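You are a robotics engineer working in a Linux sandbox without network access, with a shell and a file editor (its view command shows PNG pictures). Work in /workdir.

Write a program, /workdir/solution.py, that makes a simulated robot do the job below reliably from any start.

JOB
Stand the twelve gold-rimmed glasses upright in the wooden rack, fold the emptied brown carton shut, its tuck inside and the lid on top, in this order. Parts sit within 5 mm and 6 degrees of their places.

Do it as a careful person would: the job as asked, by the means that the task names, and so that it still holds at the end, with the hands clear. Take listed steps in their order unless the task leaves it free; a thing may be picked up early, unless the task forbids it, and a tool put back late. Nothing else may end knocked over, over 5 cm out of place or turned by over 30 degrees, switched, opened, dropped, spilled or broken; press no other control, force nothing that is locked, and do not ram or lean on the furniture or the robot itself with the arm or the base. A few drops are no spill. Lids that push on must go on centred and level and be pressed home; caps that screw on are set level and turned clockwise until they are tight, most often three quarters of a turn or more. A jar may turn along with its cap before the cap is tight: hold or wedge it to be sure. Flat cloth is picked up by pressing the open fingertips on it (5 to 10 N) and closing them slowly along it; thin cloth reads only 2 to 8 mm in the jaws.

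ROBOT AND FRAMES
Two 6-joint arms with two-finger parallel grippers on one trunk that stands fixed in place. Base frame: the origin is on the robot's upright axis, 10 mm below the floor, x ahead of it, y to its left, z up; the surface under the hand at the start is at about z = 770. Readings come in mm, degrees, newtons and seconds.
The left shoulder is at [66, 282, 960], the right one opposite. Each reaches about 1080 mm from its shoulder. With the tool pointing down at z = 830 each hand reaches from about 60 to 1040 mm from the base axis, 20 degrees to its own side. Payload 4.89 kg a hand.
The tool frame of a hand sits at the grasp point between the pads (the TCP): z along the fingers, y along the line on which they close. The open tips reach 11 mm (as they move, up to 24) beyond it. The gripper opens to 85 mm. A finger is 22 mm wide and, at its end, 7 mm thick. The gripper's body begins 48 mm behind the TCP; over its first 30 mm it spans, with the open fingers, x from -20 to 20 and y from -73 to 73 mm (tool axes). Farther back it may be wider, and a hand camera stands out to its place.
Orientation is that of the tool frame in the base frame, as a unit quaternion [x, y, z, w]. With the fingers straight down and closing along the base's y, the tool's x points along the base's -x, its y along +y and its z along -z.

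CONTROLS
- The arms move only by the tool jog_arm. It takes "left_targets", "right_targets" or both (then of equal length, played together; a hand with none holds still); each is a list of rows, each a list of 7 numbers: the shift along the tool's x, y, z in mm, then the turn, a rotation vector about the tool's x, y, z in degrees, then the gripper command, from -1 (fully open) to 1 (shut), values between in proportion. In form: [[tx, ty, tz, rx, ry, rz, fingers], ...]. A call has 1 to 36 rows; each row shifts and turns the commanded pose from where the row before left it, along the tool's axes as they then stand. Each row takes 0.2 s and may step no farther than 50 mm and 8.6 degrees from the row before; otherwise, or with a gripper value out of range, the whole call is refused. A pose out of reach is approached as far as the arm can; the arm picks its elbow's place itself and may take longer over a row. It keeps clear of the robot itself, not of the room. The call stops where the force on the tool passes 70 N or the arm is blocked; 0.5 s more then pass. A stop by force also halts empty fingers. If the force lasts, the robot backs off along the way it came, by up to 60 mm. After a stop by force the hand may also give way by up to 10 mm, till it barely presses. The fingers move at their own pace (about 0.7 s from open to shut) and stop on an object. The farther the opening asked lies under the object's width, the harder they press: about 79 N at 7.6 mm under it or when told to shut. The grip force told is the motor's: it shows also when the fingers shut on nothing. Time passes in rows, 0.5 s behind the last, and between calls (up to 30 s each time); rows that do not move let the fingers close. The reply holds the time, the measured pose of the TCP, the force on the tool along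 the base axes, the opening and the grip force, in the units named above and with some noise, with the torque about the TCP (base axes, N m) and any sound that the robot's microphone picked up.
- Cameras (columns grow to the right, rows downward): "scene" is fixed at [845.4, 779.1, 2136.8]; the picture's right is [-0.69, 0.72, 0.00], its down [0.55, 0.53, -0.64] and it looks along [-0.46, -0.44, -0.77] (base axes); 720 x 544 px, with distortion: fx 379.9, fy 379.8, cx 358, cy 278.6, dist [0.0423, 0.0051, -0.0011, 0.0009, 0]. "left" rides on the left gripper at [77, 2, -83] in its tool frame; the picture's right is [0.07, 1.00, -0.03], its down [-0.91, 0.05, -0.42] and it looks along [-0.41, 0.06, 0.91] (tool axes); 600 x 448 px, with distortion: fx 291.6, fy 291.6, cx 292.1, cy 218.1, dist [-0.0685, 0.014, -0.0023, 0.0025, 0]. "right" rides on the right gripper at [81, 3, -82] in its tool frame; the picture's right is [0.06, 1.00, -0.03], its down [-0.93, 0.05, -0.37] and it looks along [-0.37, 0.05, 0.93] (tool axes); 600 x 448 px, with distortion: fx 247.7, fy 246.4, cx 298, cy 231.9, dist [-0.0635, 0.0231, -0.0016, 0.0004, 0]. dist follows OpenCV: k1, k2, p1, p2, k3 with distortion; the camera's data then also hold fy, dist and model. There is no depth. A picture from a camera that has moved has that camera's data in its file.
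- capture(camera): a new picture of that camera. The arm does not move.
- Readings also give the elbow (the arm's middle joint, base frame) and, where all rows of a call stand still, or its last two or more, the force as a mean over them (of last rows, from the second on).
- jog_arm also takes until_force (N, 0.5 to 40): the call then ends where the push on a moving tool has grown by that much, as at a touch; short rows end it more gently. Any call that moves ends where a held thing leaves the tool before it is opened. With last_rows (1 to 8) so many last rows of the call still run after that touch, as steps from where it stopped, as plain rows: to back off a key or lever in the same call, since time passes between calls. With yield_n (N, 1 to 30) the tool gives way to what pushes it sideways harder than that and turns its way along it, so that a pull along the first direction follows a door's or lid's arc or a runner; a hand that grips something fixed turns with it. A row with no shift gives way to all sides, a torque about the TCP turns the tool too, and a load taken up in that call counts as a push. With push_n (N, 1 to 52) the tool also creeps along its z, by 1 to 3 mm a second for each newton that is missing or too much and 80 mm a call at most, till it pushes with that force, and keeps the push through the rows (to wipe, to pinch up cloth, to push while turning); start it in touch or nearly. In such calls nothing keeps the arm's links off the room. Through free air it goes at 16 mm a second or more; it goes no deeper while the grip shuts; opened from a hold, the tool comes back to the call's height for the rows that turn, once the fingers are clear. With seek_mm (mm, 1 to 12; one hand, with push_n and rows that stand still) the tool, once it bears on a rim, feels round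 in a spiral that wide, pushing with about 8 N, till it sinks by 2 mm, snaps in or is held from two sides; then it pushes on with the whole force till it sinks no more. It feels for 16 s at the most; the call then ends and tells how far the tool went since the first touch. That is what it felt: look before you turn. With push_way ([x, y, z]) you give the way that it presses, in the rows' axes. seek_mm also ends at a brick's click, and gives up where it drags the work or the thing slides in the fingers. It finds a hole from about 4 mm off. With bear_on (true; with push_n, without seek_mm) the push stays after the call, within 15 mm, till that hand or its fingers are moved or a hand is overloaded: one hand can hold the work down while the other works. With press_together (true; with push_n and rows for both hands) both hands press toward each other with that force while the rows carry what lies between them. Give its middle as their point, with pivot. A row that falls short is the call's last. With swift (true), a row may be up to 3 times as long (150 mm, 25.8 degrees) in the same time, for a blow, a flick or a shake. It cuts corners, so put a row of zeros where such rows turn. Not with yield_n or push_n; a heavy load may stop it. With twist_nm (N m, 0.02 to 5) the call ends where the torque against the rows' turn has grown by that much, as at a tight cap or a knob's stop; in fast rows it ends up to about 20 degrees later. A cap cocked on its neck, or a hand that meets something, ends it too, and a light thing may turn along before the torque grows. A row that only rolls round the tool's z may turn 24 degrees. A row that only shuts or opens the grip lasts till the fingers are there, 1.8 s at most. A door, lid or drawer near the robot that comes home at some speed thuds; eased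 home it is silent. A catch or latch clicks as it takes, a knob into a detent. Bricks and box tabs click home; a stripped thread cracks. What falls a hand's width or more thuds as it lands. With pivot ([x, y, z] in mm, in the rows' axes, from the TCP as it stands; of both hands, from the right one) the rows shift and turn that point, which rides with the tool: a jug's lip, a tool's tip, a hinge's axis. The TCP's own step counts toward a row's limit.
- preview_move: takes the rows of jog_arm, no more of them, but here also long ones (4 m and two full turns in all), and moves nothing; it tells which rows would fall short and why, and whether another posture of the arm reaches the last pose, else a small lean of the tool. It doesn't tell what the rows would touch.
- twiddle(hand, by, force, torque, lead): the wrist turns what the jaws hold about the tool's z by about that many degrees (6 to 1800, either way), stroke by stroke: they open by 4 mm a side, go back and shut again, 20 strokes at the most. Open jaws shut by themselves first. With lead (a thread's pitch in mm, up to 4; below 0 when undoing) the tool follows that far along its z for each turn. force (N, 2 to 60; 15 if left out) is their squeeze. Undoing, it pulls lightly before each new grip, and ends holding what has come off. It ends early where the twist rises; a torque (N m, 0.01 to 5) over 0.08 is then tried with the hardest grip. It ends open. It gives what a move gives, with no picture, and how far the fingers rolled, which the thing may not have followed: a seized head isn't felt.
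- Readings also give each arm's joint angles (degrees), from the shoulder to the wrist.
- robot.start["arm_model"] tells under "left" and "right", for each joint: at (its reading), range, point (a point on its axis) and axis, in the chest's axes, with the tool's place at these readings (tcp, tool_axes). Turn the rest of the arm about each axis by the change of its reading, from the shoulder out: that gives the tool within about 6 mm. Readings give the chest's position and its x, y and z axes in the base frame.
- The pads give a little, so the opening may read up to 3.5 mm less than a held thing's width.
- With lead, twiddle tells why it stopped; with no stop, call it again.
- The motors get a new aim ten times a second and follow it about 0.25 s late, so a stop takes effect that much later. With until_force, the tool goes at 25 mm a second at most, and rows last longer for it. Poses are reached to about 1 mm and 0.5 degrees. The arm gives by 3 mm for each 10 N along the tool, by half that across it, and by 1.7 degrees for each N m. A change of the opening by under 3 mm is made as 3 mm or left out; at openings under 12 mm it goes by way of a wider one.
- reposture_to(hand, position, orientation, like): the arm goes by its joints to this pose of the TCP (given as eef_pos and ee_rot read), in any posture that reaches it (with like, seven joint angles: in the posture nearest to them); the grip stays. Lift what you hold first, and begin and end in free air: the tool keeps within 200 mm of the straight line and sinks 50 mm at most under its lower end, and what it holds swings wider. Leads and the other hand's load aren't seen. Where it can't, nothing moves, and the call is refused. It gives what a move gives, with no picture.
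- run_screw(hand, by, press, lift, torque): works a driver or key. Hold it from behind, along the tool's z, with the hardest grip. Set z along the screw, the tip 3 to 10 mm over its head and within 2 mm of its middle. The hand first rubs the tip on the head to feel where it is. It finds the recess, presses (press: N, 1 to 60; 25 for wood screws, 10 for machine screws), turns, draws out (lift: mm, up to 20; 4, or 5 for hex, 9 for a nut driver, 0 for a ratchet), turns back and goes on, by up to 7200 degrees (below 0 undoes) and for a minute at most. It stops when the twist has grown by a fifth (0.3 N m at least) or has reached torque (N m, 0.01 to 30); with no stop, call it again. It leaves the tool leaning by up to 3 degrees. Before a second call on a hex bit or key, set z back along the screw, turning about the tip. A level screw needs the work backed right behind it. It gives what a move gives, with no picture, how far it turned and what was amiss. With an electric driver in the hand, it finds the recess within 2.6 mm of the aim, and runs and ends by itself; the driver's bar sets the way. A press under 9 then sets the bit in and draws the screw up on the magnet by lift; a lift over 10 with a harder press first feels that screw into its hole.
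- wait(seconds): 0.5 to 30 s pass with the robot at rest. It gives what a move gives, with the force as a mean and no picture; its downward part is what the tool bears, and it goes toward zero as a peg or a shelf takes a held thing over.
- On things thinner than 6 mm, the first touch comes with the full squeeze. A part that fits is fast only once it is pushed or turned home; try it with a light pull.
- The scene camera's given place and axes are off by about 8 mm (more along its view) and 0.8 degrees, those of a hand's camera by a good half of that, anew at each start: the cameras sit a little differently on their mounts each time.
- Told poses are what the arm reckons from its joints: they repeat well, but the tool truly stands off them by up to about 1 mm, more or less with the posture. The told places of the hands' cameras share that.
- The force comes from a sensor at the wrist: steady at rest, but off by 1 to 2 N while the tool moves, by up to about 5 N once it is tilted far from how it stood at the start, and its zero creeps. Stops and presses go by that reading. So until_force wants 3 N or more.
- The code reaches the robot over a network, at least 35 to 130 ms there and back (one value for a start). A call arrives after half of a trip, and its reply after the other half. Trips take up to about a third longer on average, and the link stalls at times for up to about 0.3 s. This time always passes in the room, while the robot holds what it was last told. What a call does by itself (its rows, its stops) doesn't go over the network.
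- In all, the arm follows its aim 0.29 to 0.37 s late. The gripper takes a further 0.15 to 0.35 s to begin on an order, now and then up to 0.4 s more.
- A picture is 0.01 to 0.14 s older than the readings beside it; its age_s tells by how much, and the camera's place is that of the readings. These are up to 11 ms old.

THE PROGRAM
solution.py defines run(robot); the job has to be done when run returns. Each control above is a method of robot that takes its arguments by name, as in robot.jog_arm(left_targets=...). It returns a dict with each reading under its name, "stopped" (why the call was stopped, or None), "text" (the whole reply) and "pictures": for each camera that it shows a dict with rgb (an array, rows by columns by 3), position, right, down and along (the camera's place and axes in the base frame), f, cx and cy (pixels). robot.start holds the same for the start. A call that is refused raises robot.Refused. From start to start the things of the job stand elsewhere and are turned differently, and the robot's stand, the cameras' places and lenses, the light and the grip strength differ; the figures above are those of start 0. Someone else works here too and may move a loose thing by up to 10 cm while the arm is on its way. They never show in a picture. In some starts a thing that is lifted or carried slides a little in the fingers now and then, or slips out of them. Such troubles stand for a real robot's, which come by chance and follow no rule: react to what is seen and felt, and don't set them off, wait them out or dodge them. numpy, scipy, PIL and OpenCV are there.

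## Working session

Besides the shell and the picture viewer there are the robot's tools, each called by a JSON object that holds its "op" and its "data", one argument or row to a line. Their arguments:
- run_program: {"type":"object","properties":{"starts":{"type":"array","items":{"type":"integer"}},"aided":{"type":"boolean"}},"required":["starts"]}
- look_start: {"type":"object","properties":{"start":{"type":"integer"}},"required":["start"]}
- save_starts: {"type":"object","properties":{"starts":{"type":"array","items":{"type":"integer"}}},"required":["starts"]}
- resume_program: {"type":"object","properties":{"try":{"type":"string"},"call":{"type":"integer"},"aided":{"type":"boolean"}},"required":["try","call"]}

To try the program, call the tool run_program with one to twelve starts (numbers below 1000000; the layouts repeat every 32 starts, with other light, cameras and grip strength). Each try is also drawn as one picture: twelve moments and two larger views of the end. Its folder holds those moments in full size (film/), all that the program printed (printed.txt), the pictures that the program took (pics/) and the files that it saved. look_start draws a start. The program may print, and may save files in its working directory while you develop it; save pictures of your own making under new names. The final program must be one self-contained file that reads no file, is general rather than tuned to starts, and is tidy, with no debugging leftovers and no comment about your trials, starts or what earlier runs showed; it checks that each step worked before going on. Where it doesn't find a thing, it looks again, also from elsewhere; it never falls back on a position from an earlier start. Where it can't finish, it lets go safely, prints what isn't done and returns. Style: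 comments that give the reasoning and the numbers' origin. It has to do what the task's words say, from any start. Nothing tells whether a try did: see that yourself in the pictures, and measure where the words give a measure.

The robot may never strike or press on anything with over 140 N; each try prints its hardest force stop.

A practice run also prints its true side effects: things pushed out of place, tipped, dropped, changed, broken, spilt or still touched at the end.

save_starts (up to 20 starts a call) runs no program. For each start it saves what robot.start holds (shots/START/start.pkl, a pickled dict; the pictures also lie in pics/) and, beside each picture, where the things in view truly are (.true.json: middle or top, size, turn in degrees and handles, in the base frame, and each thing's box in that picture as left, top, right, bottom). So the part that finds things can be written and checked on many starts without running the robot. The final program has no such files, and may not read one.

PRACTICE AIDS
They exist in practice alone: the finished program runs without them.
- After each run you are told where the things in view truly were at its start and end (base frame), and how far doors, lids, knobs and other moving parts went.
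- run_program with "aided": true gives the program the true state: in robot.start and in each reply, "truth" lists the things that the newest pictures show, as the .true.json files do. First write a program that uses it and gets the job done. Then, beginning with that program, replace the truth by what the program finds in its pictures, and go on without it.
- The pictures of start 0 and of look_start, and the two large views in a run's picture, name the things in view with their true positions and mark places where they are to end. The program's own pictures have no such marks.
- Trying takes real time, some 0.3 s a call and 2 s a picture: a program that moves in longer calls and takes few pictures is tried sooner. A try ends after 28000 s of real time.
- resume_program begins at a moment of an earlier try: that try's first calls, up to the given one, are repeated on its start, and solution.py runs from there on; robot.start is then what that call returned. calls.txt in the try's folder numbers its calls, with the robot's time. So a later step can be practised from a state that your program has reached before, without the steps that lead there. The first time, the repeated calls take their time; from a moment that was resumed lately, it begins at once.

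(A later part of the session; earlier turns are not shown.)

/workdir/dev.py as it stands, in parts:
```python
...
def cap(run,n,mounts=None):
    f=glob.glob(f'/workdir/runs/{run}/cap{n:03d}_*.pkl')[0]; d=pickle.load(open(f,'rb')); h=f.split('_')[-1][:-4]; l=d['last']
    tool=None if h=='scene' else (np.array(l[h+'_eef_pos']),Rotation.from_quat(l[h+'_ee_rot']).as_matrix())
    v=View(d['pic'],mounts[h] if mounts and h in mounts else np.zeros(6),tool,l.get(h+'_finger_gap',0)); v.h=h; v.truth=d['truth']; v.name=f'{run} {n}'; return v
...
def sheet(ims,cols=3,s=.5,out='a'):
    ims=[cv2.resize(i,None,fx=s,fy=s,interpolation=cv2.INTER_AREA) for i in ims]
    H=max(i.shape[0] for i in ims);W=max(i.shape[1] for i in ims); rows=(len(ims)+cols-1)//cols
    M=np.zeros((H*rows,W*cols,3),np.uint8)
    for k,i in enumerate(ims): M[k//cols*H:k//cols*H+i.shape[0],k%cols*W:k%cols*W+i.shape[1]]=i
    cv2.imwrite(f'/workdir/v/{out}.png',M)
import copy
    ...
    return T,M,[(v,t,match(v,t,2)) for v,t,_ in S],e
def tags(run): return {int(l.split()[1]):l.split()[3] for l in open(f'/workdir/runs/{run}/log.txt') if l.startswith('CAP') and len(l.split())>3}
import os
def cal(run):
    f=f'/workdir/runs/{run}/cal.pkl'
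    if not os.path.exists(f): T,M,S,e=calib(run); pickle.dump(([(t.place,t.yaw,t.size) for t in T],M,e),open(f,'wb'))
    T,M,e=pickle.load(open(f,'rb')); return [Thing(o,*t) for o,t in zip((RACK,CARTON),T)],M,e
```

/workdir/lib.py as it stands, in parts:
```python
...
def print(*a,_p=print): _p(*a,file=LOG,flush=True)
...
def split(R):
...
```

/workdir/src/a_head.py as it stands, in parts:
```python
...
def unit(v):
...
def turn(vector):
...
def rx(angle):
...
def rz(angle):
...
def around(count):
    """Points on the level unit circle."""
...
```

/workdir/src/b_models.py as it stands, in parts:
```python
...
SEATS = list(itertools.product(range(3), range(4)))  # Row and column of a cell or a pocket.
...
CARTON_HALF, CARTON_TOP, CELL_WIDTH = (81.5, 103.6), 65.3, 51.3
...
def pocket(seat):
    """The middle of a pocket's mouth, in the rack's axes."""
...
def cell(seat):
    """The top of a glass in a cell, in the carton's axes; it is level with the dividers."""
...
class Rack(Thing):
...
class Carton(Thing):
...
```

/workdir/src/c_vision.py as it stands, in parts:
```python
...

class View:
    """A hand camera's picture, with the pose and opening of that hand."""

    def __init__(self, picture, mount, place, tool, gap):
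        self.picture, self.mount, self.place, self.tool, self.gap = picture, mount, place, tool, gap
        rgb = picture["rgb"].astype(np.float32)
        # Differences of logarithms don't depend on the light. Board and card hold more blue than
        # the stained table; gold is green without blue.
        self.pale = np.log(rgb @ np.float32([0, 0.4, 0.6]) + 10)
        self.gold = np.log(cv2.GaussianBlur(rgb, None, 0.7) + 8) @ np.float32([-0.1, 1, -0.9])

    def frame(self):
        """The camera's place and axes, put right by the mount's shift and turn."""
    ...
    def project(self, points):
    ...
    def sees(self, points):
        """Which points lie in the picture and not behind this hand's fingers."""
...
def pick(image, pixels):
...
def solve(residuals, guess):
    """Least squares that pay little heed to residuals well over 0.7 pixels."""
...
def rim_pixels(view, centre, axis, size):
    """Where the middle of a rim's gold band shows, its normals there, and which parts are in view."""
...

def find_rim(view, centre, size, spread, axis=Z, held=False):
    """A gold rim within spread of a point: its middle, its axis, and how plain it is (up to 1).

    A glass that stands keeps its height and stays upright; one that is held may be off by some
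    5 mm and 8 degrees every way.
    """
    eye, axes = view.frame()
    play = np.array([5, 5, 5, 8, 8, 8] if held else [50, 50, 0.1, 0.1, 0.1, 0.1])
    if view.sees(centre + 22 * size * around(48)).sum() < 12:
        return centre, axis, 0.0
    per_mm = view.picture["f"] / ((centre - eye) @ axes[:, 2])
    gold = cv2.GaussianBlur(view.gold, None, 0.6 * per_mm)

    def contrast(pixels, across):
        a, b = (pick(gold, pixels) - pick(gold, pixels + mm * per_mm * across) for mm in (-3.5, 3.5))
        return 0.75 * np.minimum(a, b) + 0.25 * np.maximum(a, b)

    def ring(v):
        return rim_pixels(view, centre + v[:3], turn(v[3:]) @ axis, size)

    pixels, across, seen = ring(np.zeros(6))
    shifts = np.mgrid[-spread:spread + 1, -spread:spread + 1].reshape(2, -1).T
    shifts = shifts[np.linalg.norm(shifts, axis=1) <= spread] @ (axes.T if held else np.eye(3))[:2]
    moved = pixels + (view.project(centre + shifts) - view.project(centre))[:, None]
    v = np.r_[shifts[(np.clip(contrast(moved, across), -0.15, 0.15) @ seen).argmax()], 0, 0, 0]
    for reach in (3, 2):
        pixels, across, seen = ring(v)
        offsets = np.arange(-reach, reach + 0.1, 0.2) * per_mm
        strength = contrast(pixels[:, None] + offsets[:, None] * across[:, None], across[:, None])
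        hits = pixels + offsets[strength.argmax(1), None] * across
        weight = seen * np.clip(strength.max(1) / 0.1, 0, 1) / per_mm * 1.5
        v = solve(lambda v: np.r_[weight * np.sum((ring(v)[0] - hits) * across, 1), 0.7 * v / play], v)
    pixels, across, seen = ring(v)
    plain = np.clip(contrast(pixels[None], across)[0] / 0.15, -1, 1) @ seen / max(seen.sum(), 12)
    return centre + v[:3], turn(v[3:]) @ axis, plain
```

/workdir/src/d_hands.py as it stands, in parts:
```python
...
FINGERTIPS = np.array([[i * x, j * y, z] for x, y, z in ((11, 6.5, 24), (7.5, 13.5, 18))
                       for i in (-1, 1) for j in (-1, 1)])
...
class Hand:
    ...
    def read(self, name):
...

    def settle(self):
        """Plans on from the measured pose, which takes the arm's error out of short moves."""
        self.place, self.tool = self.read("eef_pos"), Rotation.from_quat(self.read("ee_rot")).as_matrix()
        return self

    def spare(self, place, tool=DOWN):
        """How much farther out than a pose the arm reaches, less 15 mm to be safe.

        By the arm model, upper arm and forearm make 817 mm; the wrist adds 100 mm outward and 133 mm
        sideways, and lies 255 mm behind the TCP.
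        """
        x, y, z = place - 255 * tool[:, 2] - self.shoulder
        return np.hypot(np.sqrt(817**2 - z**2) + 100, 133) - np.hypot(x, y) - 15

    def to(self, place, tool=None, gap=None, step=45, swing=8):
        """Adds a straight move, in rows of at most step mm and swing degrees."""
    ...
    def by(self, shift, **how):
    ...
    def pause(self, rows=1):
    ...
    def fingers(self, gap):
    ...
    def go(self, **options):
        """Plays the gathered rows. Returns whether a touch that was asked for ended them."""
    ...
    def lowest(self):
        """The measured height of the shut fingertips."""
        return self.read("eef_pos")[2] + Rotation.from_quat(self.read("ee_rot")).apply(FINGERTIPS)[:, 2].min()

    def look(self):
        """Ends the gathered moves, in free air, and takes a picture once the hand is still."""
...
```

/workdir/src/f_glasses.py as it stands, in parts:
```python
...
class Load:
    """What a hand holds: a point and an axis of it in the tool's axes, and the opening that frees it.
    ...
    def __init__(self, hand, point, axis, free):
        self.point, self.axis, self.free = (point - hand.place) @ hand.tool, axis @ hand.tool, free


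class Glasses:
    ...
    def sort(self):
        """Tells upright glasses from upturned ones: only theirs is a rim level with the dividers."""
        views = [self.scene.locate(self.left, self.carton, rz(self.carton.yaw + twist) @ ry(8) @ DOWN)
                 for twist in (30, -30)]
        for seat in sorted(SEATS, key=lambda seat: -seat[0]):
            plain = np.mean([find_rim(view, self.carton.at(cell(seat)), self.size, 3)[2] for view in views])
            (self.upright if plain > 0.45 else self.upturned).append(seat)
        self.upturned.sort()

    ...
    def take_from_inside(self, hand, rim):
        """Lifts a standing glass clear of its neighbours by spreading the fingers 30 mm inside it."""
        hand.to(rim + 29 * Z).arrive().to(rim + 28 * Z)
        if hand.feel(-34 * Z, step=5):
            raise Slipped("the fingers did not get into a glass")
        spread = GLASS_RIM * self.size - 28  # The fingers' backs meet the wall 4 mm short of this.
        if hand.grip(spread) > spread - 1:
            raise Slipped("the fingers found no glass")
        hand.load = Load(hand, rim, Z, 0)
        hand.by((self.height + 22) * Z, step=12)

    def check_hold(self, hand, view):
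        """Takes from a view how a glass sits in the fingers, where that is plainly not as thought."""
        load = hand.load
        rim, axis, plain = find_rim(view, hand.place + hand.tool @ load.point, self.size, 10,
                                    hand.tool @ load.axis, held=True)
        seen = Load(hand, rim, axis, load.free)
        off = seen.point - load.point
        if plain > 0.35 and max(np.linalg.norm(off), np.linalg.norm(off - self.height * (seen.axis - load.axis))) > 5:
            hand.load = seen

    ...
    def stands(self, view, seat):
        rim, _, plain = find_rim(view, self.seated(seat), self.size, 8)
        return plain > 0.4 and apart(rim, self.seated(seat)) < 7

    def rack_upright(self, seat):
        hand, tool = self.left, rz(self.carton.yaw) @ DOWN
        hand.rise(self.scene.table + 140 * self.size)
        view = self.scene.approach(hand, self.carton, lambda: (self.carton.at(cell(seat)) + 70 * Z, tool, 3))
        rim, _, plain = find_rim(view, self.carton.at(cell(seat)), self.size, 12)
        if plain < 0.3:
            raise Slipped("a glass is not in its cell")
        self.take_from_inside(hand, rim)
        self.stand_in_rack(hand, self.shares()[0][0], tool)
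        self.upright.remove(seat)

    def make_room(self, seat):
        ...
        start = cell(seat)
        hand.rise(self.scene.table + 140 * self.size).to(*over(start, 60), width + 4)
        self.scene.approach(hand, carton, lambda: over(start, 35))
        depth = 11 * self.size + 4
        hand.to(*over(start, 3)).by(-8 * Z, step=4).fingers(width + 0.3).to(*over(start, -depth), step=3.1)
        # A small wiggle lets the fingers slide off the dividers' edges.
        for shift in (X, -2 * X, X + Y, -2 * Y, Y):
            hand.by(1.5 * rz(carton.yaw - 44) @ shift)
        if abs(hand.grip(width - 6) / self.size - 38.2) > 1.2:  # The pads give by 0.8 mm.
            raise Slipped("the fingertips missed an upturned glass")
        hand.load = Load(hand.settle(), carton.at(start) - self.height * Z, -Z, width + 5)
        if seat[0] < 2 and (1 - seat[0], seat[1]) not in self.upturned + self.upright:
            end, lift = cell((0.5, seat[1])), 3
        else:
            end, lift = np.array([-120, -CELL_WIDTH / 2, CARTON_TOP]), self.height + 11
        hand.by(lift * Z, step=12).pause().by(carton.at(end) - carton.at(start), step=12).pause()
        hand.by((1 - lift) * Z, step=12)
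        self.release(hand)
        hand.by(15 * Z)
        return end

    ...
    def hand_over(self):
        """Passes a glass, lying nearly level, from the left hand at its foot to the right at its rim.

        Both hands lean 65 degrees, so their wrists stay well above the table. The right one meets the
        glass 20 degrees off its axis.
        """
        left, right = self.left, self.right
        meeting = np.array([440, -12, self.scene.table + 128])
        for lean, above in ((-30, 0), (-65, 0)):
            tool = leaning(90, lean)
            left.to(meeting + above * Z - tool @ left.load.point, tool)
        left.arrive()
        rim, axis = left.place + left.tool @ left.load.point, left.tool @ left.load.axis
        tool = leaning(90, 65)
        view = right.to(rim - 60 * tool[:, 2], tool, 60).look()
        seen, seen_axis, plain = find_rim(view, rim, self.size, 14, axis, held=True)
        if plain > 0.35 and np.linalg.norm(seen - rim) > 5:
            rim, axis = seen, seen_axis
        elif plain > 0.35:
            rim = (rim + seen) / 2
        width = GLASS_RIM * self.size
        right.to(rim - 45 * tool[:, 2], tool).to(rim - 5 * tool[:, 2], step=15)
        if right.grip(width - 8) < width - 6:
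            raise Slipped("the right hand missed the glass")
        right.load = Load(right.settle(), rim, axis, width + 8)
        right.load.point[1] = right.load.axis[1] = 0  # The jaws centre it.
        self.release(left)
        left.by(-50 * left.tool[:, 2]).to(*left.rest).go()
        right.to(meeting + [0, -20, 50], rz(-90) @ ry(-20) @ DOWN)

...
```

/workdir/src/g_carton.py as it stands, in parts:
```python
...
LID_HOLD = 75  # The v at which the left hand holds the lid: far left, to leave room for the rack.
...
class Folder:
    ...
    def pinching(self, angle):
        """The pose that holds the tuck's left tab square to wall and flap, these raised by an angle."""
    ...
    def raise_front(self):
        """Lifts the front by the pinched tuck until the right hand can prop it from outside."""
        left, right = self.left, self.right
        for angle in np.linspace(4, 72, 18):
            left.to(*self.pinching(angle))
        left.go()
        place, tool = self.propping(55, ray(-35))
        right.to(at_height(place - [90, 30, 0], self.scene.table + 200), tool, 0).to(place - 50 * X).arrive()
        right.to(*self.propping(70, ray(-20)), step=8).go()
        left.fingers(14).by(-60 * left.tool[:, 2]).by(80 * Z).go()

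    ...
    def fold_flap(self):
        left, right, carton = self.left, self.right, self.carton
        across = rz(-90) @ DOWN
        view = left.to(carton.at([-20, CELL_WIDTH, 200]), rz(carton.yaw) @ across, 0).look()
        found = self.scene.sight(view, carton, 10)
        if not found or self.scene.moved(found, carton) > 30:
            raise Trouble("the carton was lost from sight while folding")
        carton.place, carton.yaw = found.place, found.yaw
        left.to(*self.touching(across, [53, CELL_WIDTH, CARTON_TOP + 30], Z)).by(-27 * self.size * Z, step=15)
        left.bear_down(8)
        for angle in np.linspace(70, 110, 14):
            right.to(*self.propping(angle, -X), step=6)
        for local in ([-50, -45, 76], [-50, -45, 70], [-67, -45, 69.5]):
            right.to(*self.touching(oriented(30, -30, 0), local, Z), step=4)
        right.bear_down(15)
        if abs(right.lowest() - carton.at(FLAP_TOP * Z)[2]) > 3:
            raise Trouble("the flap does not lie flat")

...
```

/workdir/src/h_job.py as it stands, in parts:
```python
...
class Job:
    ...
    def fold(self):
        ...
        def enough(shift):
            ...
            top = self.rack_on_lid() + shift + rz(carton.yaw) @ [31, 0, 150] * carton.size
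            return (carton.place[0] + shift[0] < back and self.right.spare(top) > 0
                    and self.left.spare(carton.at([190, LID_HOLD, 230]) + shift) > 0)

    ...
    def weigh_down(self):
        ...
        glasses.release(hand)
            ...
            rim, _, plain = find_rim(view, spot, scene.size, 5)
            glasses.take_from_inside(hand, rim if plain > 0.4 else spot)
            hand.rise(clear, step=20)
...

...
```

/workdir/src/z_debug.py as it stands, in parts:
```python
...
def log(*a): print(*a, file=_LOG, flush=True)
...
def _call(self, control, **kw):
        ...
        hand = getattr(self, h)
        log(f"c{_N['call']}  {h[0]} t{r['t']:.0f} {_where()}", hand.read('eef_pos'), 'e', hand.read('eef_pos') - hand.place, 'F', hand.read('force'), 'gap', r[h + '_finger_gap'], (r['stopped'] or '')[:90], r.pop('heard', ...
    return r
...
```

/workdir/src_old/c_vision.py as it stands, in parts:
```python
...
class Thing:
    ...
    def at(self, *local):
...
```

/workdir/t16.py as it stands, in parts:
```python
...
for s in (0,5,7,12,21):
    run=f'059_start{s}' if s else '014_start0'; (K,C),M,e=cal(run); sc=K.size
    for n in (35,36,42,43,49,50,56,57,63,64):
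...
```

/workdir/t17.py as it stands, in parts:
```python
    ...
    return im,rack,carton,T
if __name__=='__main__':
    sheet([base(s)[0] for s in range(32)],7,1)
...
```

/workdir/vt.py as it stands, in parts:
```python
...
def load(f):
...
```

```bash
cd /workdir && wc -l src/* | tail -11 | tr '\n' ' ' && echo && grep adjust runs/060*/log.txt | cut -c1-330; sed -n '/== rack_upturned/,$p' runs/060_start32/log.txt | sed 's/  */ /g' | cut -c1-170; echo; tail -4 runs/060_start62/log.txt | sed 's/  */ /g'| cut -c1-170; sed -n '/== fold/,$p' runs/060_start49/log.txt | sed 's/  */ /g' | cut -c1-170; grep -h "stands" runs/060_start49/log.txt | sed 's/.*off//; s/tilt.*q//' | tr '\n' ' '
```

```text
   76 src/a_head.py    71 src/b_models.py   206 src/c_vision.py   160 src/d_hands.py    91 src/e_scene.py   188 src/f_glasses.py    93 src/g_carton.py   152 src/h_job.py    64 src/z_debug.py  1101 total 
runs/060_start32/log.txt:    adjust 0.20 n18 rack[ 694.4 -105.3  769.2] 16.4 1.007 carton[796.9 163.8 769.2] -3.0 1.007 (array([-2.5, -3.8, -2.3, -0.1, -0.3, -0. ]), array([ 1.1,  2.5,  1. , -0.1, -0.1,  0.3])) [(0.94), (0.9), (0.99), (1.0), (0.99), (0.9), (1.0), (0.95), (0.99), (1.0), (0.95), (0.97), (1.0), (0.97), (0.98), (1.0
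runs/060_start49/log.txt:    adjust 0.20 n17 rack[ 781.9 -140.3  760.5] -5.9 1.050 carton[846.7 144.5 760.5] 8.8 1.050 (array([ 4.9, -4.3, -2.4, -0.3,  0.9, -0.3]), array([ 2.7, -1.8, -3.7, -0.4,  0.3, -0.3])) [(0.9), (0.79), (0.93), (1.0), (0.94), (0.82), (0.98), (0.93), (0.92), (0.95), (0.94), (0.92), (0.97), (0.96), (0.98), (
runs/060_start62/log.txt:    adjust 0.21 n19 rack[837.1 -18.5 752.1] 15.2 0.947 carton[851.  259.6 752.1] -10.7 0.947 (array([ 6. ,  0.9, -0.8, -0. ,  0.3, -0.3]), array([  0.7,   1.5, -10.1,  -0.3,  -0.1,   0. ])) [(0.88), (0.86), (0.9), (0.97), (0.97), (0.95), (1.0), (0.99), (0.94), (1.0), (0.96), (0.94), (0.97), (0.96), (0.99
== rack_upturned ((0 0)) after call 133
c134 l t251 look<approach<make_room<rack_upturned<unpack [734.7 92.6 893.1] e [ 0.6 -1.3 -0.7] F [-0.1 -0.7 -0.3] gap 43.3 
c135 CAP 31 left look<approach<make_room<rack_upturned<unpack fwall=90.0 tflap=87.8
 fit carton[795.9 164.6 769.2] -3.0 1.007 q0.96 seen0.57
c136 l t256 grip<make_room<rack_upturned<unpack [733.3 95.9 849.1] e [ 0.2 -0.1 5.3] F [ 1.5 -0.9 9.9] gap 37.6 
c137 l t259 grip<release<make_room<rack_upturned<unpack [759.5 94.5 848.3] e [-0.3 -0. -1.8] F [ 0.3 -1.6 6.9] gap 44.3 
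c138 l t264 grip<take_by_foot<rack_upturned<unpack [764.9 96. 833. ] e [-0.1 0.6 -5.2] F [ 0.6 -0.7 0.7] gap 39.9 
c139 l t272 arrive<hand_over<rack_upturned<unpack [441.4 48.8 900. ] e [ 0.8 -1.4 0.6] F [-0.3 -2.8 0.1] gap 39.9 
c140 r t275 look<hand_over<rack_upturned<unpack [440.8 -67.3 923.1] e [-0.1 0.4 -0.1] F [1.6 1.3 0.2] gap 60.5 
c141 CAP 32 right look<hand_over<rack_upturned<unpack stuck=40.1 tflap=88.0
 rim hand_over<rack_upturned< at [440.9 -13.4 897.8] off [ 0.7 5.8 12.4] tilt [ 8.1 0.9 -12.8] q0.06
c142 r t279 grip<hand_over<rack_upturned<unpack [440.4 -18.4 900. ] e [-0.5 -0.5 0.1] F [1.6 0.7 0.4] gap 45.1 
c143 l t280 grip<release<hand_over<rack_upturned<unpack [441.4 49. 899.7] e [ 0. 0.2 -0.3] F [ 0.2 -2.4 0.3] gap 54.0 
c144 l t284 hand_over<rack_upturned<unpack [ 498.5 299.9 1000. ] e [-1.5 -0.1 0. ] F [1.6 0.1 0.3] gap 54.0 
c145 r t291 look<approach<stand_in_rack<rack_upturned<unpack [746.6 -58.4 926.6] e [0.9 0.4 0.6] F [ 0.3 0.6 -0.8] gap 45.1 
c146 CAP 33 right look<approach<stand_in_rack<rack_upturned<unpack stuck=40.1
 fit rack[ 694. -106.1 769.2] 16.5 1.007 q0.71 seen0.50
 rim check_hold<stand_in_rack at [747.4 -56.9 921.4] off [-1.3 -0.9 0.9] tilt [ 0.6 0.5 -0. ] q0.98
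c147 r t293 arrive<stand_in_rack<rack_upturned<unpack [744.3 -60.4 862.5] e [ 0.3 -0.2 -0.7] F [ 1.5 0.4 -0.7] gap 45.1 
c148 r t294 feel<stand_in_rack<rack_upturned<unpack [744.3 -60.5 862.3] e [ 0.3 -0.3 0.1] F [ 0.8 0.3 -0.6] gap 45.1 
c149 r t296 feel<stand_in_rack<rack_upturned<unpack [743.2 -60.2 845.9] e [-0.8 0. 9.7] F [1.3 0.2 0.8] gap 45.1 stopped in row 9 (right hand): the force on the tool chan
c150 r t298 grip<release<stand_in_rack<rack_upturned<unpack [743.2 -60.2 845.9] e [0. 0. 0.] F [1.1 0. 0.3] gap 54.4 
c151 r t299 look<stand_in_rack<rack_upturned<unpack [743.4 -60.1 931.4] e [0.2 0.1 0.5] F [ 1.6 0. -0.3] gap 54.4 
c152 CAP 34 right look<stand_in_rack<rack_upturned<unpack stuck=40.1
 rim stands<stand_in_rack<rac at [744.9 -58.6 841. ] off [-1.5 -0.7 -0. ] tilt [-0. 0. -0.] q0.20
!! TROUBLE rack_upturned Trouble('a glass does not stand in its pocket')
!! TROUBLE unpack Trouble('a glass does not stand in its pocket')

c145 CAP 36 right look<stand_in_rack<rack_upturned<unpack clid=60.2
 rim stands<stand_in_rack<rac at [818.1 37.6 819.6] off [ 1.2 -0.1 -0. ] tilt [ 0. 0. -0.] q0.15
!! TROUBLE rack_upturned Trouble('a glass does not stand in its pocket')
!! TROUBLE unpack Trouble('a glass does not stand in its pocket')
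== fold () after call 297
c298 l t671 look<approach<pull<fold [679.1 188.2 959.9] e [ 0.2 0.2 -0.1] F [0. 0.5 0.4] gap 40.3 
c299 CAP 61 left look<approach<pull<fold fwall=90.0 stuck=0.4
 fit carton[823.9 155.9 760.5] 8.5 1.050 q1.00 seen0.87
c300 l t672 arrive<pull<fold [603.4 204.7 824.1] e [-0.4 0.1 0.2] F [ 0.9 -0.1 0.7] gap 40.3 
c301 l t675 grip<pull<fold [603.6 205. 794.5] e [-0.2 0.4 0.6] F [1. 0.3 0.6] gap 1.4 
c302 l t679 pull<fold [487. 184. 800.7] e [-0.4 0.1 0.4] F [ 1.1 -0.3 0.3] gap 1.4 
== raise_front () after call 302
c303 l t683 raise_front<fold [600. 200.8 890.9] e [-0.3 -0.1 -0.2] F [-1.5 -0.7 -0.3] gap 1.4 
c304 r t687 arrive<raise_front<fold [512.6 54.6 838.4] e [-0.2 0.5 -1.5] F [-4.1 -2.5 -2. ] gap 0.0 
c305 r t690 raise_front<fold [582.5 56.9 850.2] e [ 0.7 -0. 0.3] F [-4.6 -2.4 -2.3] gap 0.0 
c306 l t692 raise_front<fold [655.5 209.4 957.9] e [ -1.2 0.1 -31.7] F [-1.1 -0.3 -0.1] gap 14.0 REACH
!! TROUBLE raise_front Trouble('a pose was out of reach')
!! TROUBLE fold Trouble('a pose was out of reach')
 [ 1.5 -0.8 -0. ] 0.99  [ 1.4 -1.1 -0. ] 1.00  [-0.8 -0.1 -2.3] 1.00  [ 2.2  0.7 -0.1] 1.00  [ 1.  -0.8 -0. ] 1.00  [-1.2  0.7 -0. ] 1.00  [-0.2  0.2 -2.7] 1.00  [-0.5  0.4 -2.6] 1.00  [-0.   0.9 -2.6] 1.00  [-0.1 -0.8 -1.7] 1.00  [ 0.7 -0.3 -1.1] 1.00  [ 2.9  0.9 -1.8] 1.00 
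```

```bash
cd /workdir && cat > dv.py <<'EOF'
import glob,pickle,time,sys,json,os
for f in sorted(glob.glob('/workdir/src/[a-c]_*.py')): exec(open(f).read())
np.set_printoptions(precision=2,suppress=True,linewidth=200)
def cap(run,n):
    f=glob.glob(f'/workdir/runs/{run}/cap{n:03d}_*.pkl')[0]; d=pickle.load(open(f,'rb')); h=f.split('_')[-1][:-4]; l=d['last']
    if d['pic']['rgb'].ndim<3: d['pic']['rgb']=cv2.imdecode(d['pic']['rgb'],1)
    v=View(d['pic'],d.get('mount',np.zeros(6)),np.array(l[h+'_eef_pos']),Rotation.from_quat(l[h+'_ee_rot']).as_matrix(),l[h+'_finger_gap'])
    v.h=h; v.truth=d['truth']; v.name=f'{f.split("/")[-2]} {n}'; v.last=l
    v.rack,v.carton=[t and k(*t) for k,t in zip((Rack,Carton),d.get('things',(None,None)))]
    return v
def tags(run): return {int(l.split()[2]):l.split()[4] for l in open(glob.glob(f'/workdir/runs/{run}/log.txt')[0]) if ' CAP ' in l}
def draw(v,pts=(),crop=None,img=None):
    im=cv2.resize(v.picture['rgb'][:,:,::-1] if img is None else img,None,fx=2,fy=2,interpolation=cv2.INTER_CUBIC)
    for P in pts:
        for p in v.project(np.atleast_2d(P)): cv2.circle(im,tuple(np.round((p*2+.5)*4).astype(int)),5,(255,255,0),-1,cv2.LINE_AA,2)
    if crop is not None:
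        c=v.project(np.array(crop[0]))*2; im=cv2.getRectSubPix(im,(crop[1]*2,crop[1]*2),tuple(np.clip(c,0,[1199,895])))
    cv2.putText(im,v.name,(5,20),0,.6,(0,255,255),2)
    return im
def gray(a,lo,hi): return cv2.cvtColor(np.uint8(np.clip((a-lo)/(hi-lo),0,1)*255),cv2.COLOR_GRAY2BGR)
def sheet(ims,cols=3,s=.5,out='a'):
    ims=[cv2.resize(i,None,fx=s,fy=s,interpolation=cv2.INTER_AREA) for i in ims]
    H=max(i.shape[0] for i in ims);W=max(i.shape[1] for i in ims); rows=(len(ims)+cols-1)//cols
    M=np.zeros((H*rows,W*cols,3),np.uint8)
    for k,i in enumerate(ims): M[k//cols*H:k//cols*H+i.shape[0],k%cols*W:k%cols*W+i.shape[1]]=i
    cv2.imwrite(f'/workdir/v/{out}.png',M)
if __name__=='__main__' and sys.argv[0].endswith('dv.py'):
    ims=[]
    for a in sys.argv[3:]:
        if a.isdigit(): ims.append(draw(cap(run,int(a))))
        else: run=a
    sheet(ims,int(sys.argv[2]),float(sys.argv[1])/2)
EOF
python3 dv.py 1 2 060_start32 32 34 060_start62 34 36; grep -h "rim hand_over\|rim check_hold" runs/060_start49/log.txt | tail -12 | sed 's/  */ /g; s/<.*off//'
```

```text
 rim hand_over [ 0.6 1.7 -4.4] tilt [-0.1 0. 0.3] q1.00
 rim check_hold [-0.3 -0.5 0.9] tilt [-0.4 -0.5 0. ] q0.96
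 rim hand_over [ 0.5 2.2 -4. ] tilt [-0.5 0.1 1.2] q1.00
 rim check_hold [-0.5 -0.4 1. ] tilt [-0.2 -0.8 -0. ] q0.99
 rim hand_over [ 0.1 2.3 -5.3] tilt [-0.8 0.2 1.3] q1.00
 rim check_hold [-2.2 -2.1 2. ] tilt [ 1.9 -0.7 0. ] q1.00
 rim hand_over [ 0.2 1.7 -4.5] tilt [-0.2 0.1 1.4] q1.00
 rim check_hold [-1.1 -0.5 1.3] tilt [ 0.2 -0.8 -0. ] q0.99
 rim hand_over [ 1.1 2.8 -5.1] tilt [-0.1 0.1 0.7] q1.00
 rim check_hold [-2.9 -2.4 2.8] tilt [ 1.9 -0.1 0. ] q1.00
 rim hand_over [-0.3 2.5 -6. ] tilt [-0. 0.1 0.9] q1.00
 rim check_hold [-3.6 -2.8 3.6] tilt [ 2. 0.7 -0. ] q1.00
```

View /workdir/v/a.png

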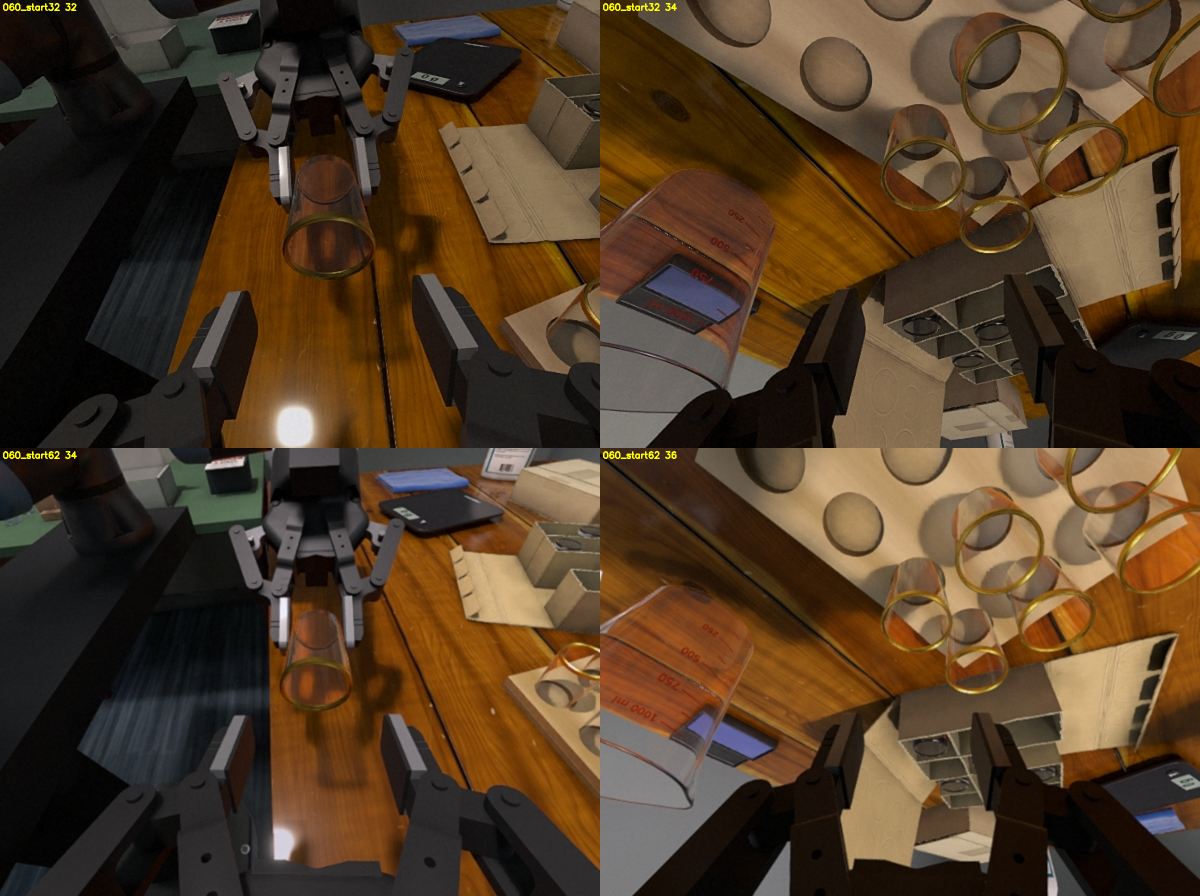

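```bash
cd /workdir && grep -h -B1 "^depth" runs/059_start5/log.txt runs/059_start12/log.txt | grep -v "^--" | sed 's/  */ /g' | cut -c1-130 | head -12; grep -h "grip<make_room\|grip<take_by" runs/060*/log.txt | sed 's/  */ /g; s/<rack.*\] e/ e/' | cut -c1-100
cat > t19.py <<'EOF'
exec(open('dv.py').read())
import itertools
# dataset: (kind, view, centre, axis, held, label)
D=[]
for run in ['014_start0']+[f'059_start{s}' for s in (5,6,7,12,16,21)]:
    T,M,e=pickle.load(open(f'runs/{run}/cal.pkl','rb')); K,C=Rack(*T[0]),Carton(*T[1]); sc=K.size; GH=63.3*sc
    tg={int(l.split()[1]):l.split()[3] for l in open(f'runs/{run}/log.txt') if l.startswith('CAP') and len(l.split())>3}
    for n,g in tg.items():
        if g not in('placed','offer','calib'): continue
        v=cap(run,n); v.mount=M[v.h]; G=np.array([t['centre'] for t in v.truth if 'gold' in t['name']])
        if g=='placed' and n%2:
            for s in SEATS:
                c=K.at(pocket(s)+53.3*Z)
                if v.sees(c+23*around(24)).mean()>.9 and v.sees(c[None]-30*Z)[0]:
                    d=np.linalg.norm(G-(c-GH/2*Z),axis=1); D.append(('pocket',v,c,Z,False,d.min()<8,G[d.argmin()]+GH/2*Z))
        if g=='offer':
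            a=rx(-5)@[0,-1,0]; H=np.array([440,20,K.place[2]+125]); d=np.linalg.norm(G-H,axis=1); D.append(('offer',v,H+a*GH/2,a,True,True,G[d.argmin()]+a*GH/2))
            D.append(('offer',v,H+a*GH/2+[70,0,0],a,True,False,0))
        if g=='calib' and n in(3,5):
            for s in SEATS:
                c=C.at(cell(s))
                if v.sees(c+23*around(24)).mean()>.9: D.append(('cell',v,c,Z,False,sum(s)%2==1,c))
def ev(name):
    print(name)
    for kind,sp in (('pocket',6),('offer',12),('cell',3)):
        P=[];N=[];E=[]
        for k,v,c,a,h,l,t in D:
            if k==kind:
                r=find_rim(v,c,np.linalg.norm(1)*v.sc,sp,a,h); (P if l else N).append(r[2])
                if l: E.append(np.linalg.norm(r[0]-t))
        print('  ',kind,len(P),'pos',np.percentile(P,[0,2,10,50]),len(N),'neg',np.percentile(N,[50,90,98,100]),'err',np.percentile(E,[50,90,100]))
for d in D: d[1].sc=pickle.load(open(f'runs/{d[1].name.split()[0]}/cal.pkl','rb'))[0][0][2]
src=open('src/c_vision.py').read(); body=src[src.index('def find_rim'):]
ev('base')
for k1,k2 in (((-.1,1,-.9),(-2,2,0)),((-.1,1,-.9),(-1.3,1.5,-.2)),((-.1,1,-.9),(-1,1.4,-.4)),((-.7,1.4,-.7),(-.7,1.4,-.7))):
    for v in {id(d[1]):d[1] for d in D}.values(): v.gold=np.log(cv2.GaussianBlur(v.picture['rgb'].astype(np.float32),None,.7)+8)@np.float32([k1,k2]).T
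    exec(body.replace("a, b = (pick(gold, pixels) - pick(gold, pixels + mm * per_mm * across) for mm in (-3.5, 3.5))","a, b = ((pick(gold, pixels) - pick(gold, pixels + mm * per_mm * across)).max(-1) for mm in (-3.5, 3.5))"))
    ev(str((k1,k2)))
EOF
time python3 t19.py
```

```text
go l t 191.9 [729.2 87. 847.1] e [-0.01 0.04 5.04] [-0.3 -0.2 -0.1] F [0.2, -0.2, 10.0] gap 37.3 26.8 
depth 9.7 38.2
go l t 246.5 [728.3 186.9 846.7] e [ 0.46 -0.32 4.64] [-0.1 -0.6 -0. ] F [0.2, 0.6, 11.1] gap 37.5 31.1 
depth 10.1 38.4
go l t 301.4 [780.4 138.2 846.7] e [0.12 0.4 4.64] [ 0.2 -0.8 -0.2] F [1.9, -1.1, 10.3] gap 37.5 32.1 
depth 10.1 38.4
go l t 357.4 [778.9 240.2 846.7] e [-0. 0.14 4.64] [ 0.1 -0.6 0.2] F [0.1, 0.4, 9.6] gap 37.3 26.2 
depth 10.1 38.2
go l t 411.3 [831.6 191.1 846.5] e [0.26 0.46 4.44] [ 0.1 -0.5 -0.1] F [-0.1, 0.7, 7.3] gap 37.5 29.7 
depth 10.3 38.4
go l t 471.9 [832.9 90.9 846.6] e [0.18 0.53 4.54] [ 0.2 -0.3 -0.2] F [-0.4, 0.7, 8.1] gap 37.3 26.7 
depth 10.2 38.2
c136 l t256 grip<make_room e [ 0.2 -0.1 5.3] F [ 1.5 -0.9 9.9] gap 37.6 
c138 l t264 grip<take_by_foot e [-0.1 0.6 -5.2] F [ 0.6 -0.7 0.7] gap 39.9 
c176 l t322 grip<make_room e [ 1. -0.5 4.8] F [1. 0.4 8.3] gap 39.6 
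c178 l t330 grip<take_by_foot e [-0.8 0.7 -5.4] F [ 0.3 1.1 -0.5] gap 41.8 
c196 l t380 grip<make_room e [1. 0.1 5. ] F [-0.1 2.2 10.2] gap 39.6 
c198 l t388 grip<take_by_foot e [-1.2 0.7 -4.7] F [-0.2 1.6 -0.5] gap 41.8 
c216 l t437 grip<make_room e [0.6 0.4 5. ] F [0. 2.2 9.6] gap 39.2 
c218 l t443 grip<take_by_foot e [-0.8 -0. -5. ] F [0.1 1.4 0.3] gap 41.8 
c236 l t493 grip<make_room e [ 0.5 -0.3 4.8] F [0.2 2.3 9.4] gap 39.6 
c238 l t500 grip<take_by_foot e [-0.5 0.8 -4.6] F [ 0.2 1.1 -0.2] gap 41.0 
c260 l t554 grip<make_room e [0.8 0.2 4.9] F [0.6 2.9 7.8] gap 40.0 
c262 l t566 grip<take_by_foot e [-0.6 -1.7 -4.1] F [ 0.2 1.2 -0.2] gap 41.8 
c280 l t616 grip<make_room e [ 0.4 -0.7 5.2] F [1.5 2.2 7.4] gap 39.2 
c282 l t628 grip<take_by_foot e [ 0.3 -0.8 -4.7] F [ 0.1 1. -0.5] gap 41.8 
c129 l t259 grip<make_room e [0.4 0. 5.2] F [ 1.1 -1.5 13.4] gap 36.0 
c131 l t266 grip<take_by_foot e [-0.2 0.2 -5.5] F [ 1. -0.4 0.9] gap 38.0 
base
   pocket 115 pos [-0.07  0.11  0.67  1.  ] 26 neg [0.01 0.14 0.15 0.15] err [1.92 3.65 6.37]
   offer 42 pos [0.11 0.14 0.29 1.  ] 42 neg [0.12 0.18 0.2  0.21] err [  3.19   7.24 203.09]
   cell 61 pos [0.67 0.68 0.84 0.93] 67 neg [0.15 0.25 0.31 0.41] err [0.6  1.38 2.06]
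((-0.1, 1, -0.9), (-2, 2, 0))
   pocket 115 pos [0.94 0.96 0.99 1.  ] 26 neg [0.28 0.38 0.41 0.41] err [1.31 3.04 5.08]
   offer 42 pos [0.51 0.69 0.78 1.  ] 42 neg [0.49 0.55 0.6  0.61] err [  2.63   7.37 198.52]
   cell 61 pos [0.85 0.87 0.93 1.  ] 67 neg [0.56 0.72 0.79 0.87] err [0.43 1.16 2.01]
((-0.1, 1, -0.9), (-1.3, 1.5, -0.2))
   pocket 115 pos [0.72 0.8  0.98 1.  ] 26 neg [0.2  0.31 0.35 0.36] err [1.63 3.18 7.29]
   offer 42 pos [0.37 0.6  0.79 1.  ] 42 neg [0.37 0.55 0.59 0.59] err [  2.76  12.28 198.94]
   cell 61 pos [0.83 0.86 0.92 1.  ] 67 neg [0.43 0.56 0.62 0.77] err [0.45 1.17 2.11]
((-0.1, 1, -0.9), (-1, 1.4, -0.4))
   pocket 115 pos [0.16 0.48 0.95 1.  ] 26 neg [0.15 0.25 0.26 0.27] err [1.74 3.29 4.98]
   offer 42 pos [0.29 0.59 0.71 1.  ] 42 neg [0.29 0.45 0.49 0.5 ] err [  2.76  16.46 199.72]
   cell 61 pos [0.83 0.87 0.9  1.  ] 67 neg [0.38 0.46 0.56 0.69] err [0.48 1.32 2.03]
((-0.7, 1.4, -0.7), (-0.7, 1.4, -0.7))
   pocket 115 pos [-0.2   0.11  0.8   1.  ] 26 neg [0.02 0.06 0.08 0.09] err [1.49 3.05 5.57]
   offer 42 pos [0.06 0.19 0.28 0.93] 42 neg [0.06 0.1  0.12 0.13] err [  2.93   6.65 202.41]
   cell 61 pos [0.52 0.56 0.69 0.92] 67 neg [0.05 0.17 0.25 0.31] err [0.41 0.8  1.34]
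real	0m58.535s
user	0m57.808s
sys	0m0.760s
```

```bash
cd /workdir && python3 - <<'EOF'
s=open('src/c_vision.py').read()
s=s.replace('''        # Differences of logarithms don't depend on the light. Board and card hold more blue than
        # the stained table; gold is green without blue.
''','''        # Differences of logarithms don't depend on the light. Board and card hold more blue than
        # the stained table. Gold has less blue to its green than they have, and less red than the table.
''').replace("@ np.float32([-0.1, 1, -0.9])","@ np.float32([[-0.1, -1.8], [1, 1.8], [-0.9, 0]])")
s=s[:s.index('def find_rim')]+'''def find_rim(view, centre, size, spread, axis=Z, held=False):
    """A gold rim within spread of a point: its middle, its axis, and how plain it is (up to 1).

    A glass that stands can only shift on its ground; one that is held may be off by some 5 mm and
    8 degrees every way.
    """
    if view.sees(centre + 22 * size * around(48)).sum() < 12:
        return centre, axis, 0.0
    eye, axes = view.frame()
    play = np.diag([5.0, 5, 5, 8, 8, 8]) if held else 10 * np.eye(2, 6)
    per_mm = view.picture["f"] / ((centre - eye) @ axes[:, 2])
    gold = cv2.GaussianBlur(view.gold, None, 0.6 * per_mm)

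    def contrast(pixels, across):
        """How much more golden a ring is than both its sides; the first index runs round it."""
        a, b = (gaussian_filter1d(pick(gold, pixels) - pick(gold, pixels + mm * per_mm * across),
                                  SM, axis=0, mode="wrap").max(-1) for mm in (-3.5, 3.5))
        return W * np.minimum(a, b) + (1-W) * np.maximum(a, b)

    def ring(v):
        v = v @ play
        return rim_pixels(view, centre + v[:3], turn(v[3:]) @ axis, size)

    def plainness(pixels, across, seen):
        return seen @ np.clip(contrast(pixels, across[:, None]) / SAT, -1, 1) / max(seen.sum(), 12)

    v = np.zeros(len(play))
    pixels, across, seen = ring(v)
    shifts = np.mgrid[-spread:spread + 1, -spread:spread + 1].reshape(2, -1).T
    shifts = shifts[np.linalg.norm(shifts, axis=1) <= spread] @ (axes.T if held else np.eye(3))[:2]
    moved = pixels[:, None] + view.project(centre + shifts) - view.project(centre)
    centre = centre + shifts[plainness(moved, across, seen).argmax()]
    for reach in (3, 2):
        pixels, across, seen = ring(v)
        offsets = np.arange(-reach, reach + 0.1, 0.2) * per_mm
        strength = contrast(pixels[:, None] + offsets[:, None] * across[:, None], across[:, None])
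        hits = pixels + offsets[strength.argmax(1), None] * across
        weight = seen * np.clip(strength.max(1) / 0.1, 0, 1) / per_mm * 1.5
        v = solve(lambda v: np.r_[weight * np.sum((ring(v)[0] - hits) * across, 1), 0.7 * v], v)
    pixels, across, seen = ring(v)
    v = v @ play
    return centre + v[:3], turn(v[3:]) @ axis, plainness(pixels[:, None], across, seen)[0]
'''
open('src/c_vision.py','w').write(s)
t=open('t19.py').read(); t=t[:t.index("src=open")]
t=t.replace("D.append(('offer',v,H+a*GH/2,a,True,True,","D.append(('offer',v,H+a*GH/2,a,True,d.min()<20,")
t+='''
for SM,W,SAT in ((1,.75,.15),(1.5,.75,.2),(1.5,1,.15),(2,.9,.2)): ev(str((SM,W,SAT)))
'''
open('t19.py','w').write(t)
EOF
time python3 t19.py
```

```text
(1, 0.75, 0.15)
   pocket 115 pos [0.95 0.96 1.   1.  ] 26 neg [0.23 0.38 0.46 0.47] err [1.15 2.09 2.99]
   offer 41 pos [0.72 0.75 0.87 1.  ] 43 neg [0.49 0.6  0.62 0.63] err [3.07 7.36 9.25]
   cell 61 pos [0.83 0.89 0.94 1.  ] 67 neg [0.5  0.68 0.73 0.89] err [0.5  1.21 1.75]
(1.5, 0.75, 0.2)
   pocket 115 pos [0.9  0.95 0.98 1.  ] 26 neg [0.17 0.33 0.37 0.39] err [1.12 2.12 3.03]
   offer 41 pos [0.71 0.73 0.78 0.99] 43 neg [0.48 0.57 0.62 0.62] err [2.66 6.4  9.21]
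   cell 61 pos [0.72 0.77 0.87 0.99] 67 neg [0.39 0.54 0.6  0.77] err [0.48 1.24 1.8 ]
(1.5, 1, 0.15)
   pocket 115 pos [0.85 0.92 0.98 1.  ] 26 neg [0.1  0.23 0.28 0.31] err [1.14 2.12 3.05]
   offer 41 pos [0.33 0.37 0.67 0.99] 43 neg [0.31 0.46 0.58 0.6 ] err [ 2.45  7.4  12.64]
   cell 61 pos [0.7  0.76 0.86 0.99] 67 neg [0.33 0.45 0.52 0.54] err [0.43 1.16 1.67]
(2, 0.9, 0.2)
   pocket 115 pos [0.73 0.92 0.97 1.  ] 26 neg [0.12 0.25 0.3  0.31] err [1.16 2.09 3.1 ]
   offer 41 pos [0.53 0.54 0.76 0.98] 43 neg [0.35 0.46 0.48 0.5 ] err [ 2.4   6.69 11.95]
   cell 61 pos [0.62 0.64 0.81 0.97] 67 neg [0.31 0.4  0.5  0.57] err [0.43 1.14 1.81]
real	0m31.000s
user	0m30.843s
sys	0m0.296s
```

```bash
cd /workdir && cat > ed.py <<'EOF'
def sub(f,*pairs):
    import glob
    p=glob.glob(f'/workdir/src/{f}_*.py')[0]; s=open(p).read()
    for a,b in zip(pairs[::2],pairs[1::2]):
        assert a in s,(f,a[:70]); s=s.replace(a,b)
    open(p,'w').write(s)
EOF
python3 - <<'EOF'
from ed import sub
sub('c','SM, axis','1.5, axis','W * np.minimum(a, b) + (1-W) * np.maximum(a, b)','0.9 * np.minimum(a, b) + 0.1 * np.maximum(a, b)','/ SAT','/ 0.15',
'''

class View:''','''
PLAIN = 0.65  # A rim scores above this; card, wood and a glass's foot stay below.


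class View:''')
sub('d','''    def settle(self):
        """Plans on from the measured pose, which takes the arm's error out of short moves."""
        self.place, self.tool = self.read("eef_pos"), Rotation.from_quat(self.read("ee_rot")).as_matrix()
''','''    def measured(self):
        return self.read("eef_pos"), Rotation.from_quat(self.read("ee_rot")).as_matrix()

    def settle(self):
        """Plans on from the measured pose, which takes the arm's error out of short moves."""
        self.place, self.tool = self.measured()
''','''        """How much farther out than a pose the arm reaches, less 15 mm to be safe.

        By the arm model, upper arm and forearm make 817 mm; the wrist adds 100 mm outward and 133 mm
        sideways, and lies 255 mm behind the TCP.
        """
        x, y, z = place - 255 * tool[:, 2] - self.shoulder
        return np.hypot(np.sqrt(817**2 - z**2) + 100, 133) - np.hypot(x, y) - 15
''','''        """By how much the arm is short of being stretched at a pose, less 12 mm to be safe.

        By the arm model, upper arm and forearm make 817 mm. The wrist lies 255 mm behind the TCP,
        133 mm beside their plane and 100 mm from their end, square to the tool.
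        """
        wrist = place - 255 * tool[:, 2] - self.shoulder
        out = np.sqrt(wrist[:2] @ wrist[:2] - 133**2)
        offset = 100 * unit([-tool[2, 2], tool[:2, 2] @ unit(wrist[:2])])
        return 817 - np.linalg.norm([out, wrist[2]] - offset) - 12
''','''        return self.read("eef_pos")[2] + Rotation.from_quat(self.read("ee_rot")).apply(FINGERTIPS)[:, 2].min()
''','''        place, tool = self.measured()
        return place[2] + np.min(FINGERTIPS @ tool[2])
''')
sub('f','''        self.point, self.axis, self.free = (point - hand.place) @ hand.tool, axis @ hand.tool, free
''','''        place, tool = hand.measured()
        self.point, self.axis, self.free = (point - place) @ tool, axis @ tool, free
''','Load(hand.settle(),','Load(hand,','Load(right.settle(),','Load(right,',
'''        if plain > 0.35 and max(np.linalg.norm(off), np.linalg.norm(off - self.height * (seen.axis - load.axis))) > 5:''','''        if plain > PLAIN and max(np.linalg.norm(off), np.linalg.norm(off - self.height * (seen.axis - load.axis))) > 5:''',
'plain > 0.45 else','plain > PLAIN else','plain > 0.4 and','plain > PLAIN and','if plain < 0.3:','if plain < PLAIN:',
'''        if plain > 0.35 and np.linalg.norm(seen - rim) > 5:
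            rim, axis = seen, seen_axis
        elif plain > 0.35:
            rim = (rim + seen) / 2
''','''        if plain > PLAIN and np.linalg.norm(np.cross(seen - rim, unit(rim - view.frame()[0]))) > 4:
            rim, axis = seen, seen_axis
''','- 38.2) > 1.2:  # The pads give by 0.8 mm.','- 38) > 1.4:  # The pads give by 1 mm.',
'''        hand.by(lift * Z, step=12).pause().by(''','''        hand.to(hand.measured()[0] + lift * Z, step=12).pause().by(''')
sub('g','''left.fingers(14).by(-60 * left.tool[:, 2]).by(80 * Z).go()''','''left.fingers(14).by(-30 * left.tool[:, 2]).by(50 * left.tool[:, 0]).go()''',
'''view = left.to(carton.at([-20, CELL_WIDTH, 200]), rz(carton.yaw) @ across, 0).look()''','''left.to(carton.at([-20, 130, 200]), rz(carton.yaw) @ across, 0)
        view = left.to(carton.at([-20, CELL_WIDTH, 200])).look()''')
sub('h','Load(hand.settle(),','Load(hand,','plain > 0.4 else','plain > PLAIN else','''            return (carton.place[0] + shift[0] < back and self.right.spare(top) > 0
                    and self.left.spare(carton.at([190, LID_HOLD, 230]) + shift) > 0)''','''            place, tool = self.folder.pinching(72)
            return (carton.place[0] + shift[0] < back and self.right.spare(top) > 0
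                    and self.left.spare(place + shift, tool) > 30)''')
EOF
python3 build.py dev
```

```text
(no output)
```

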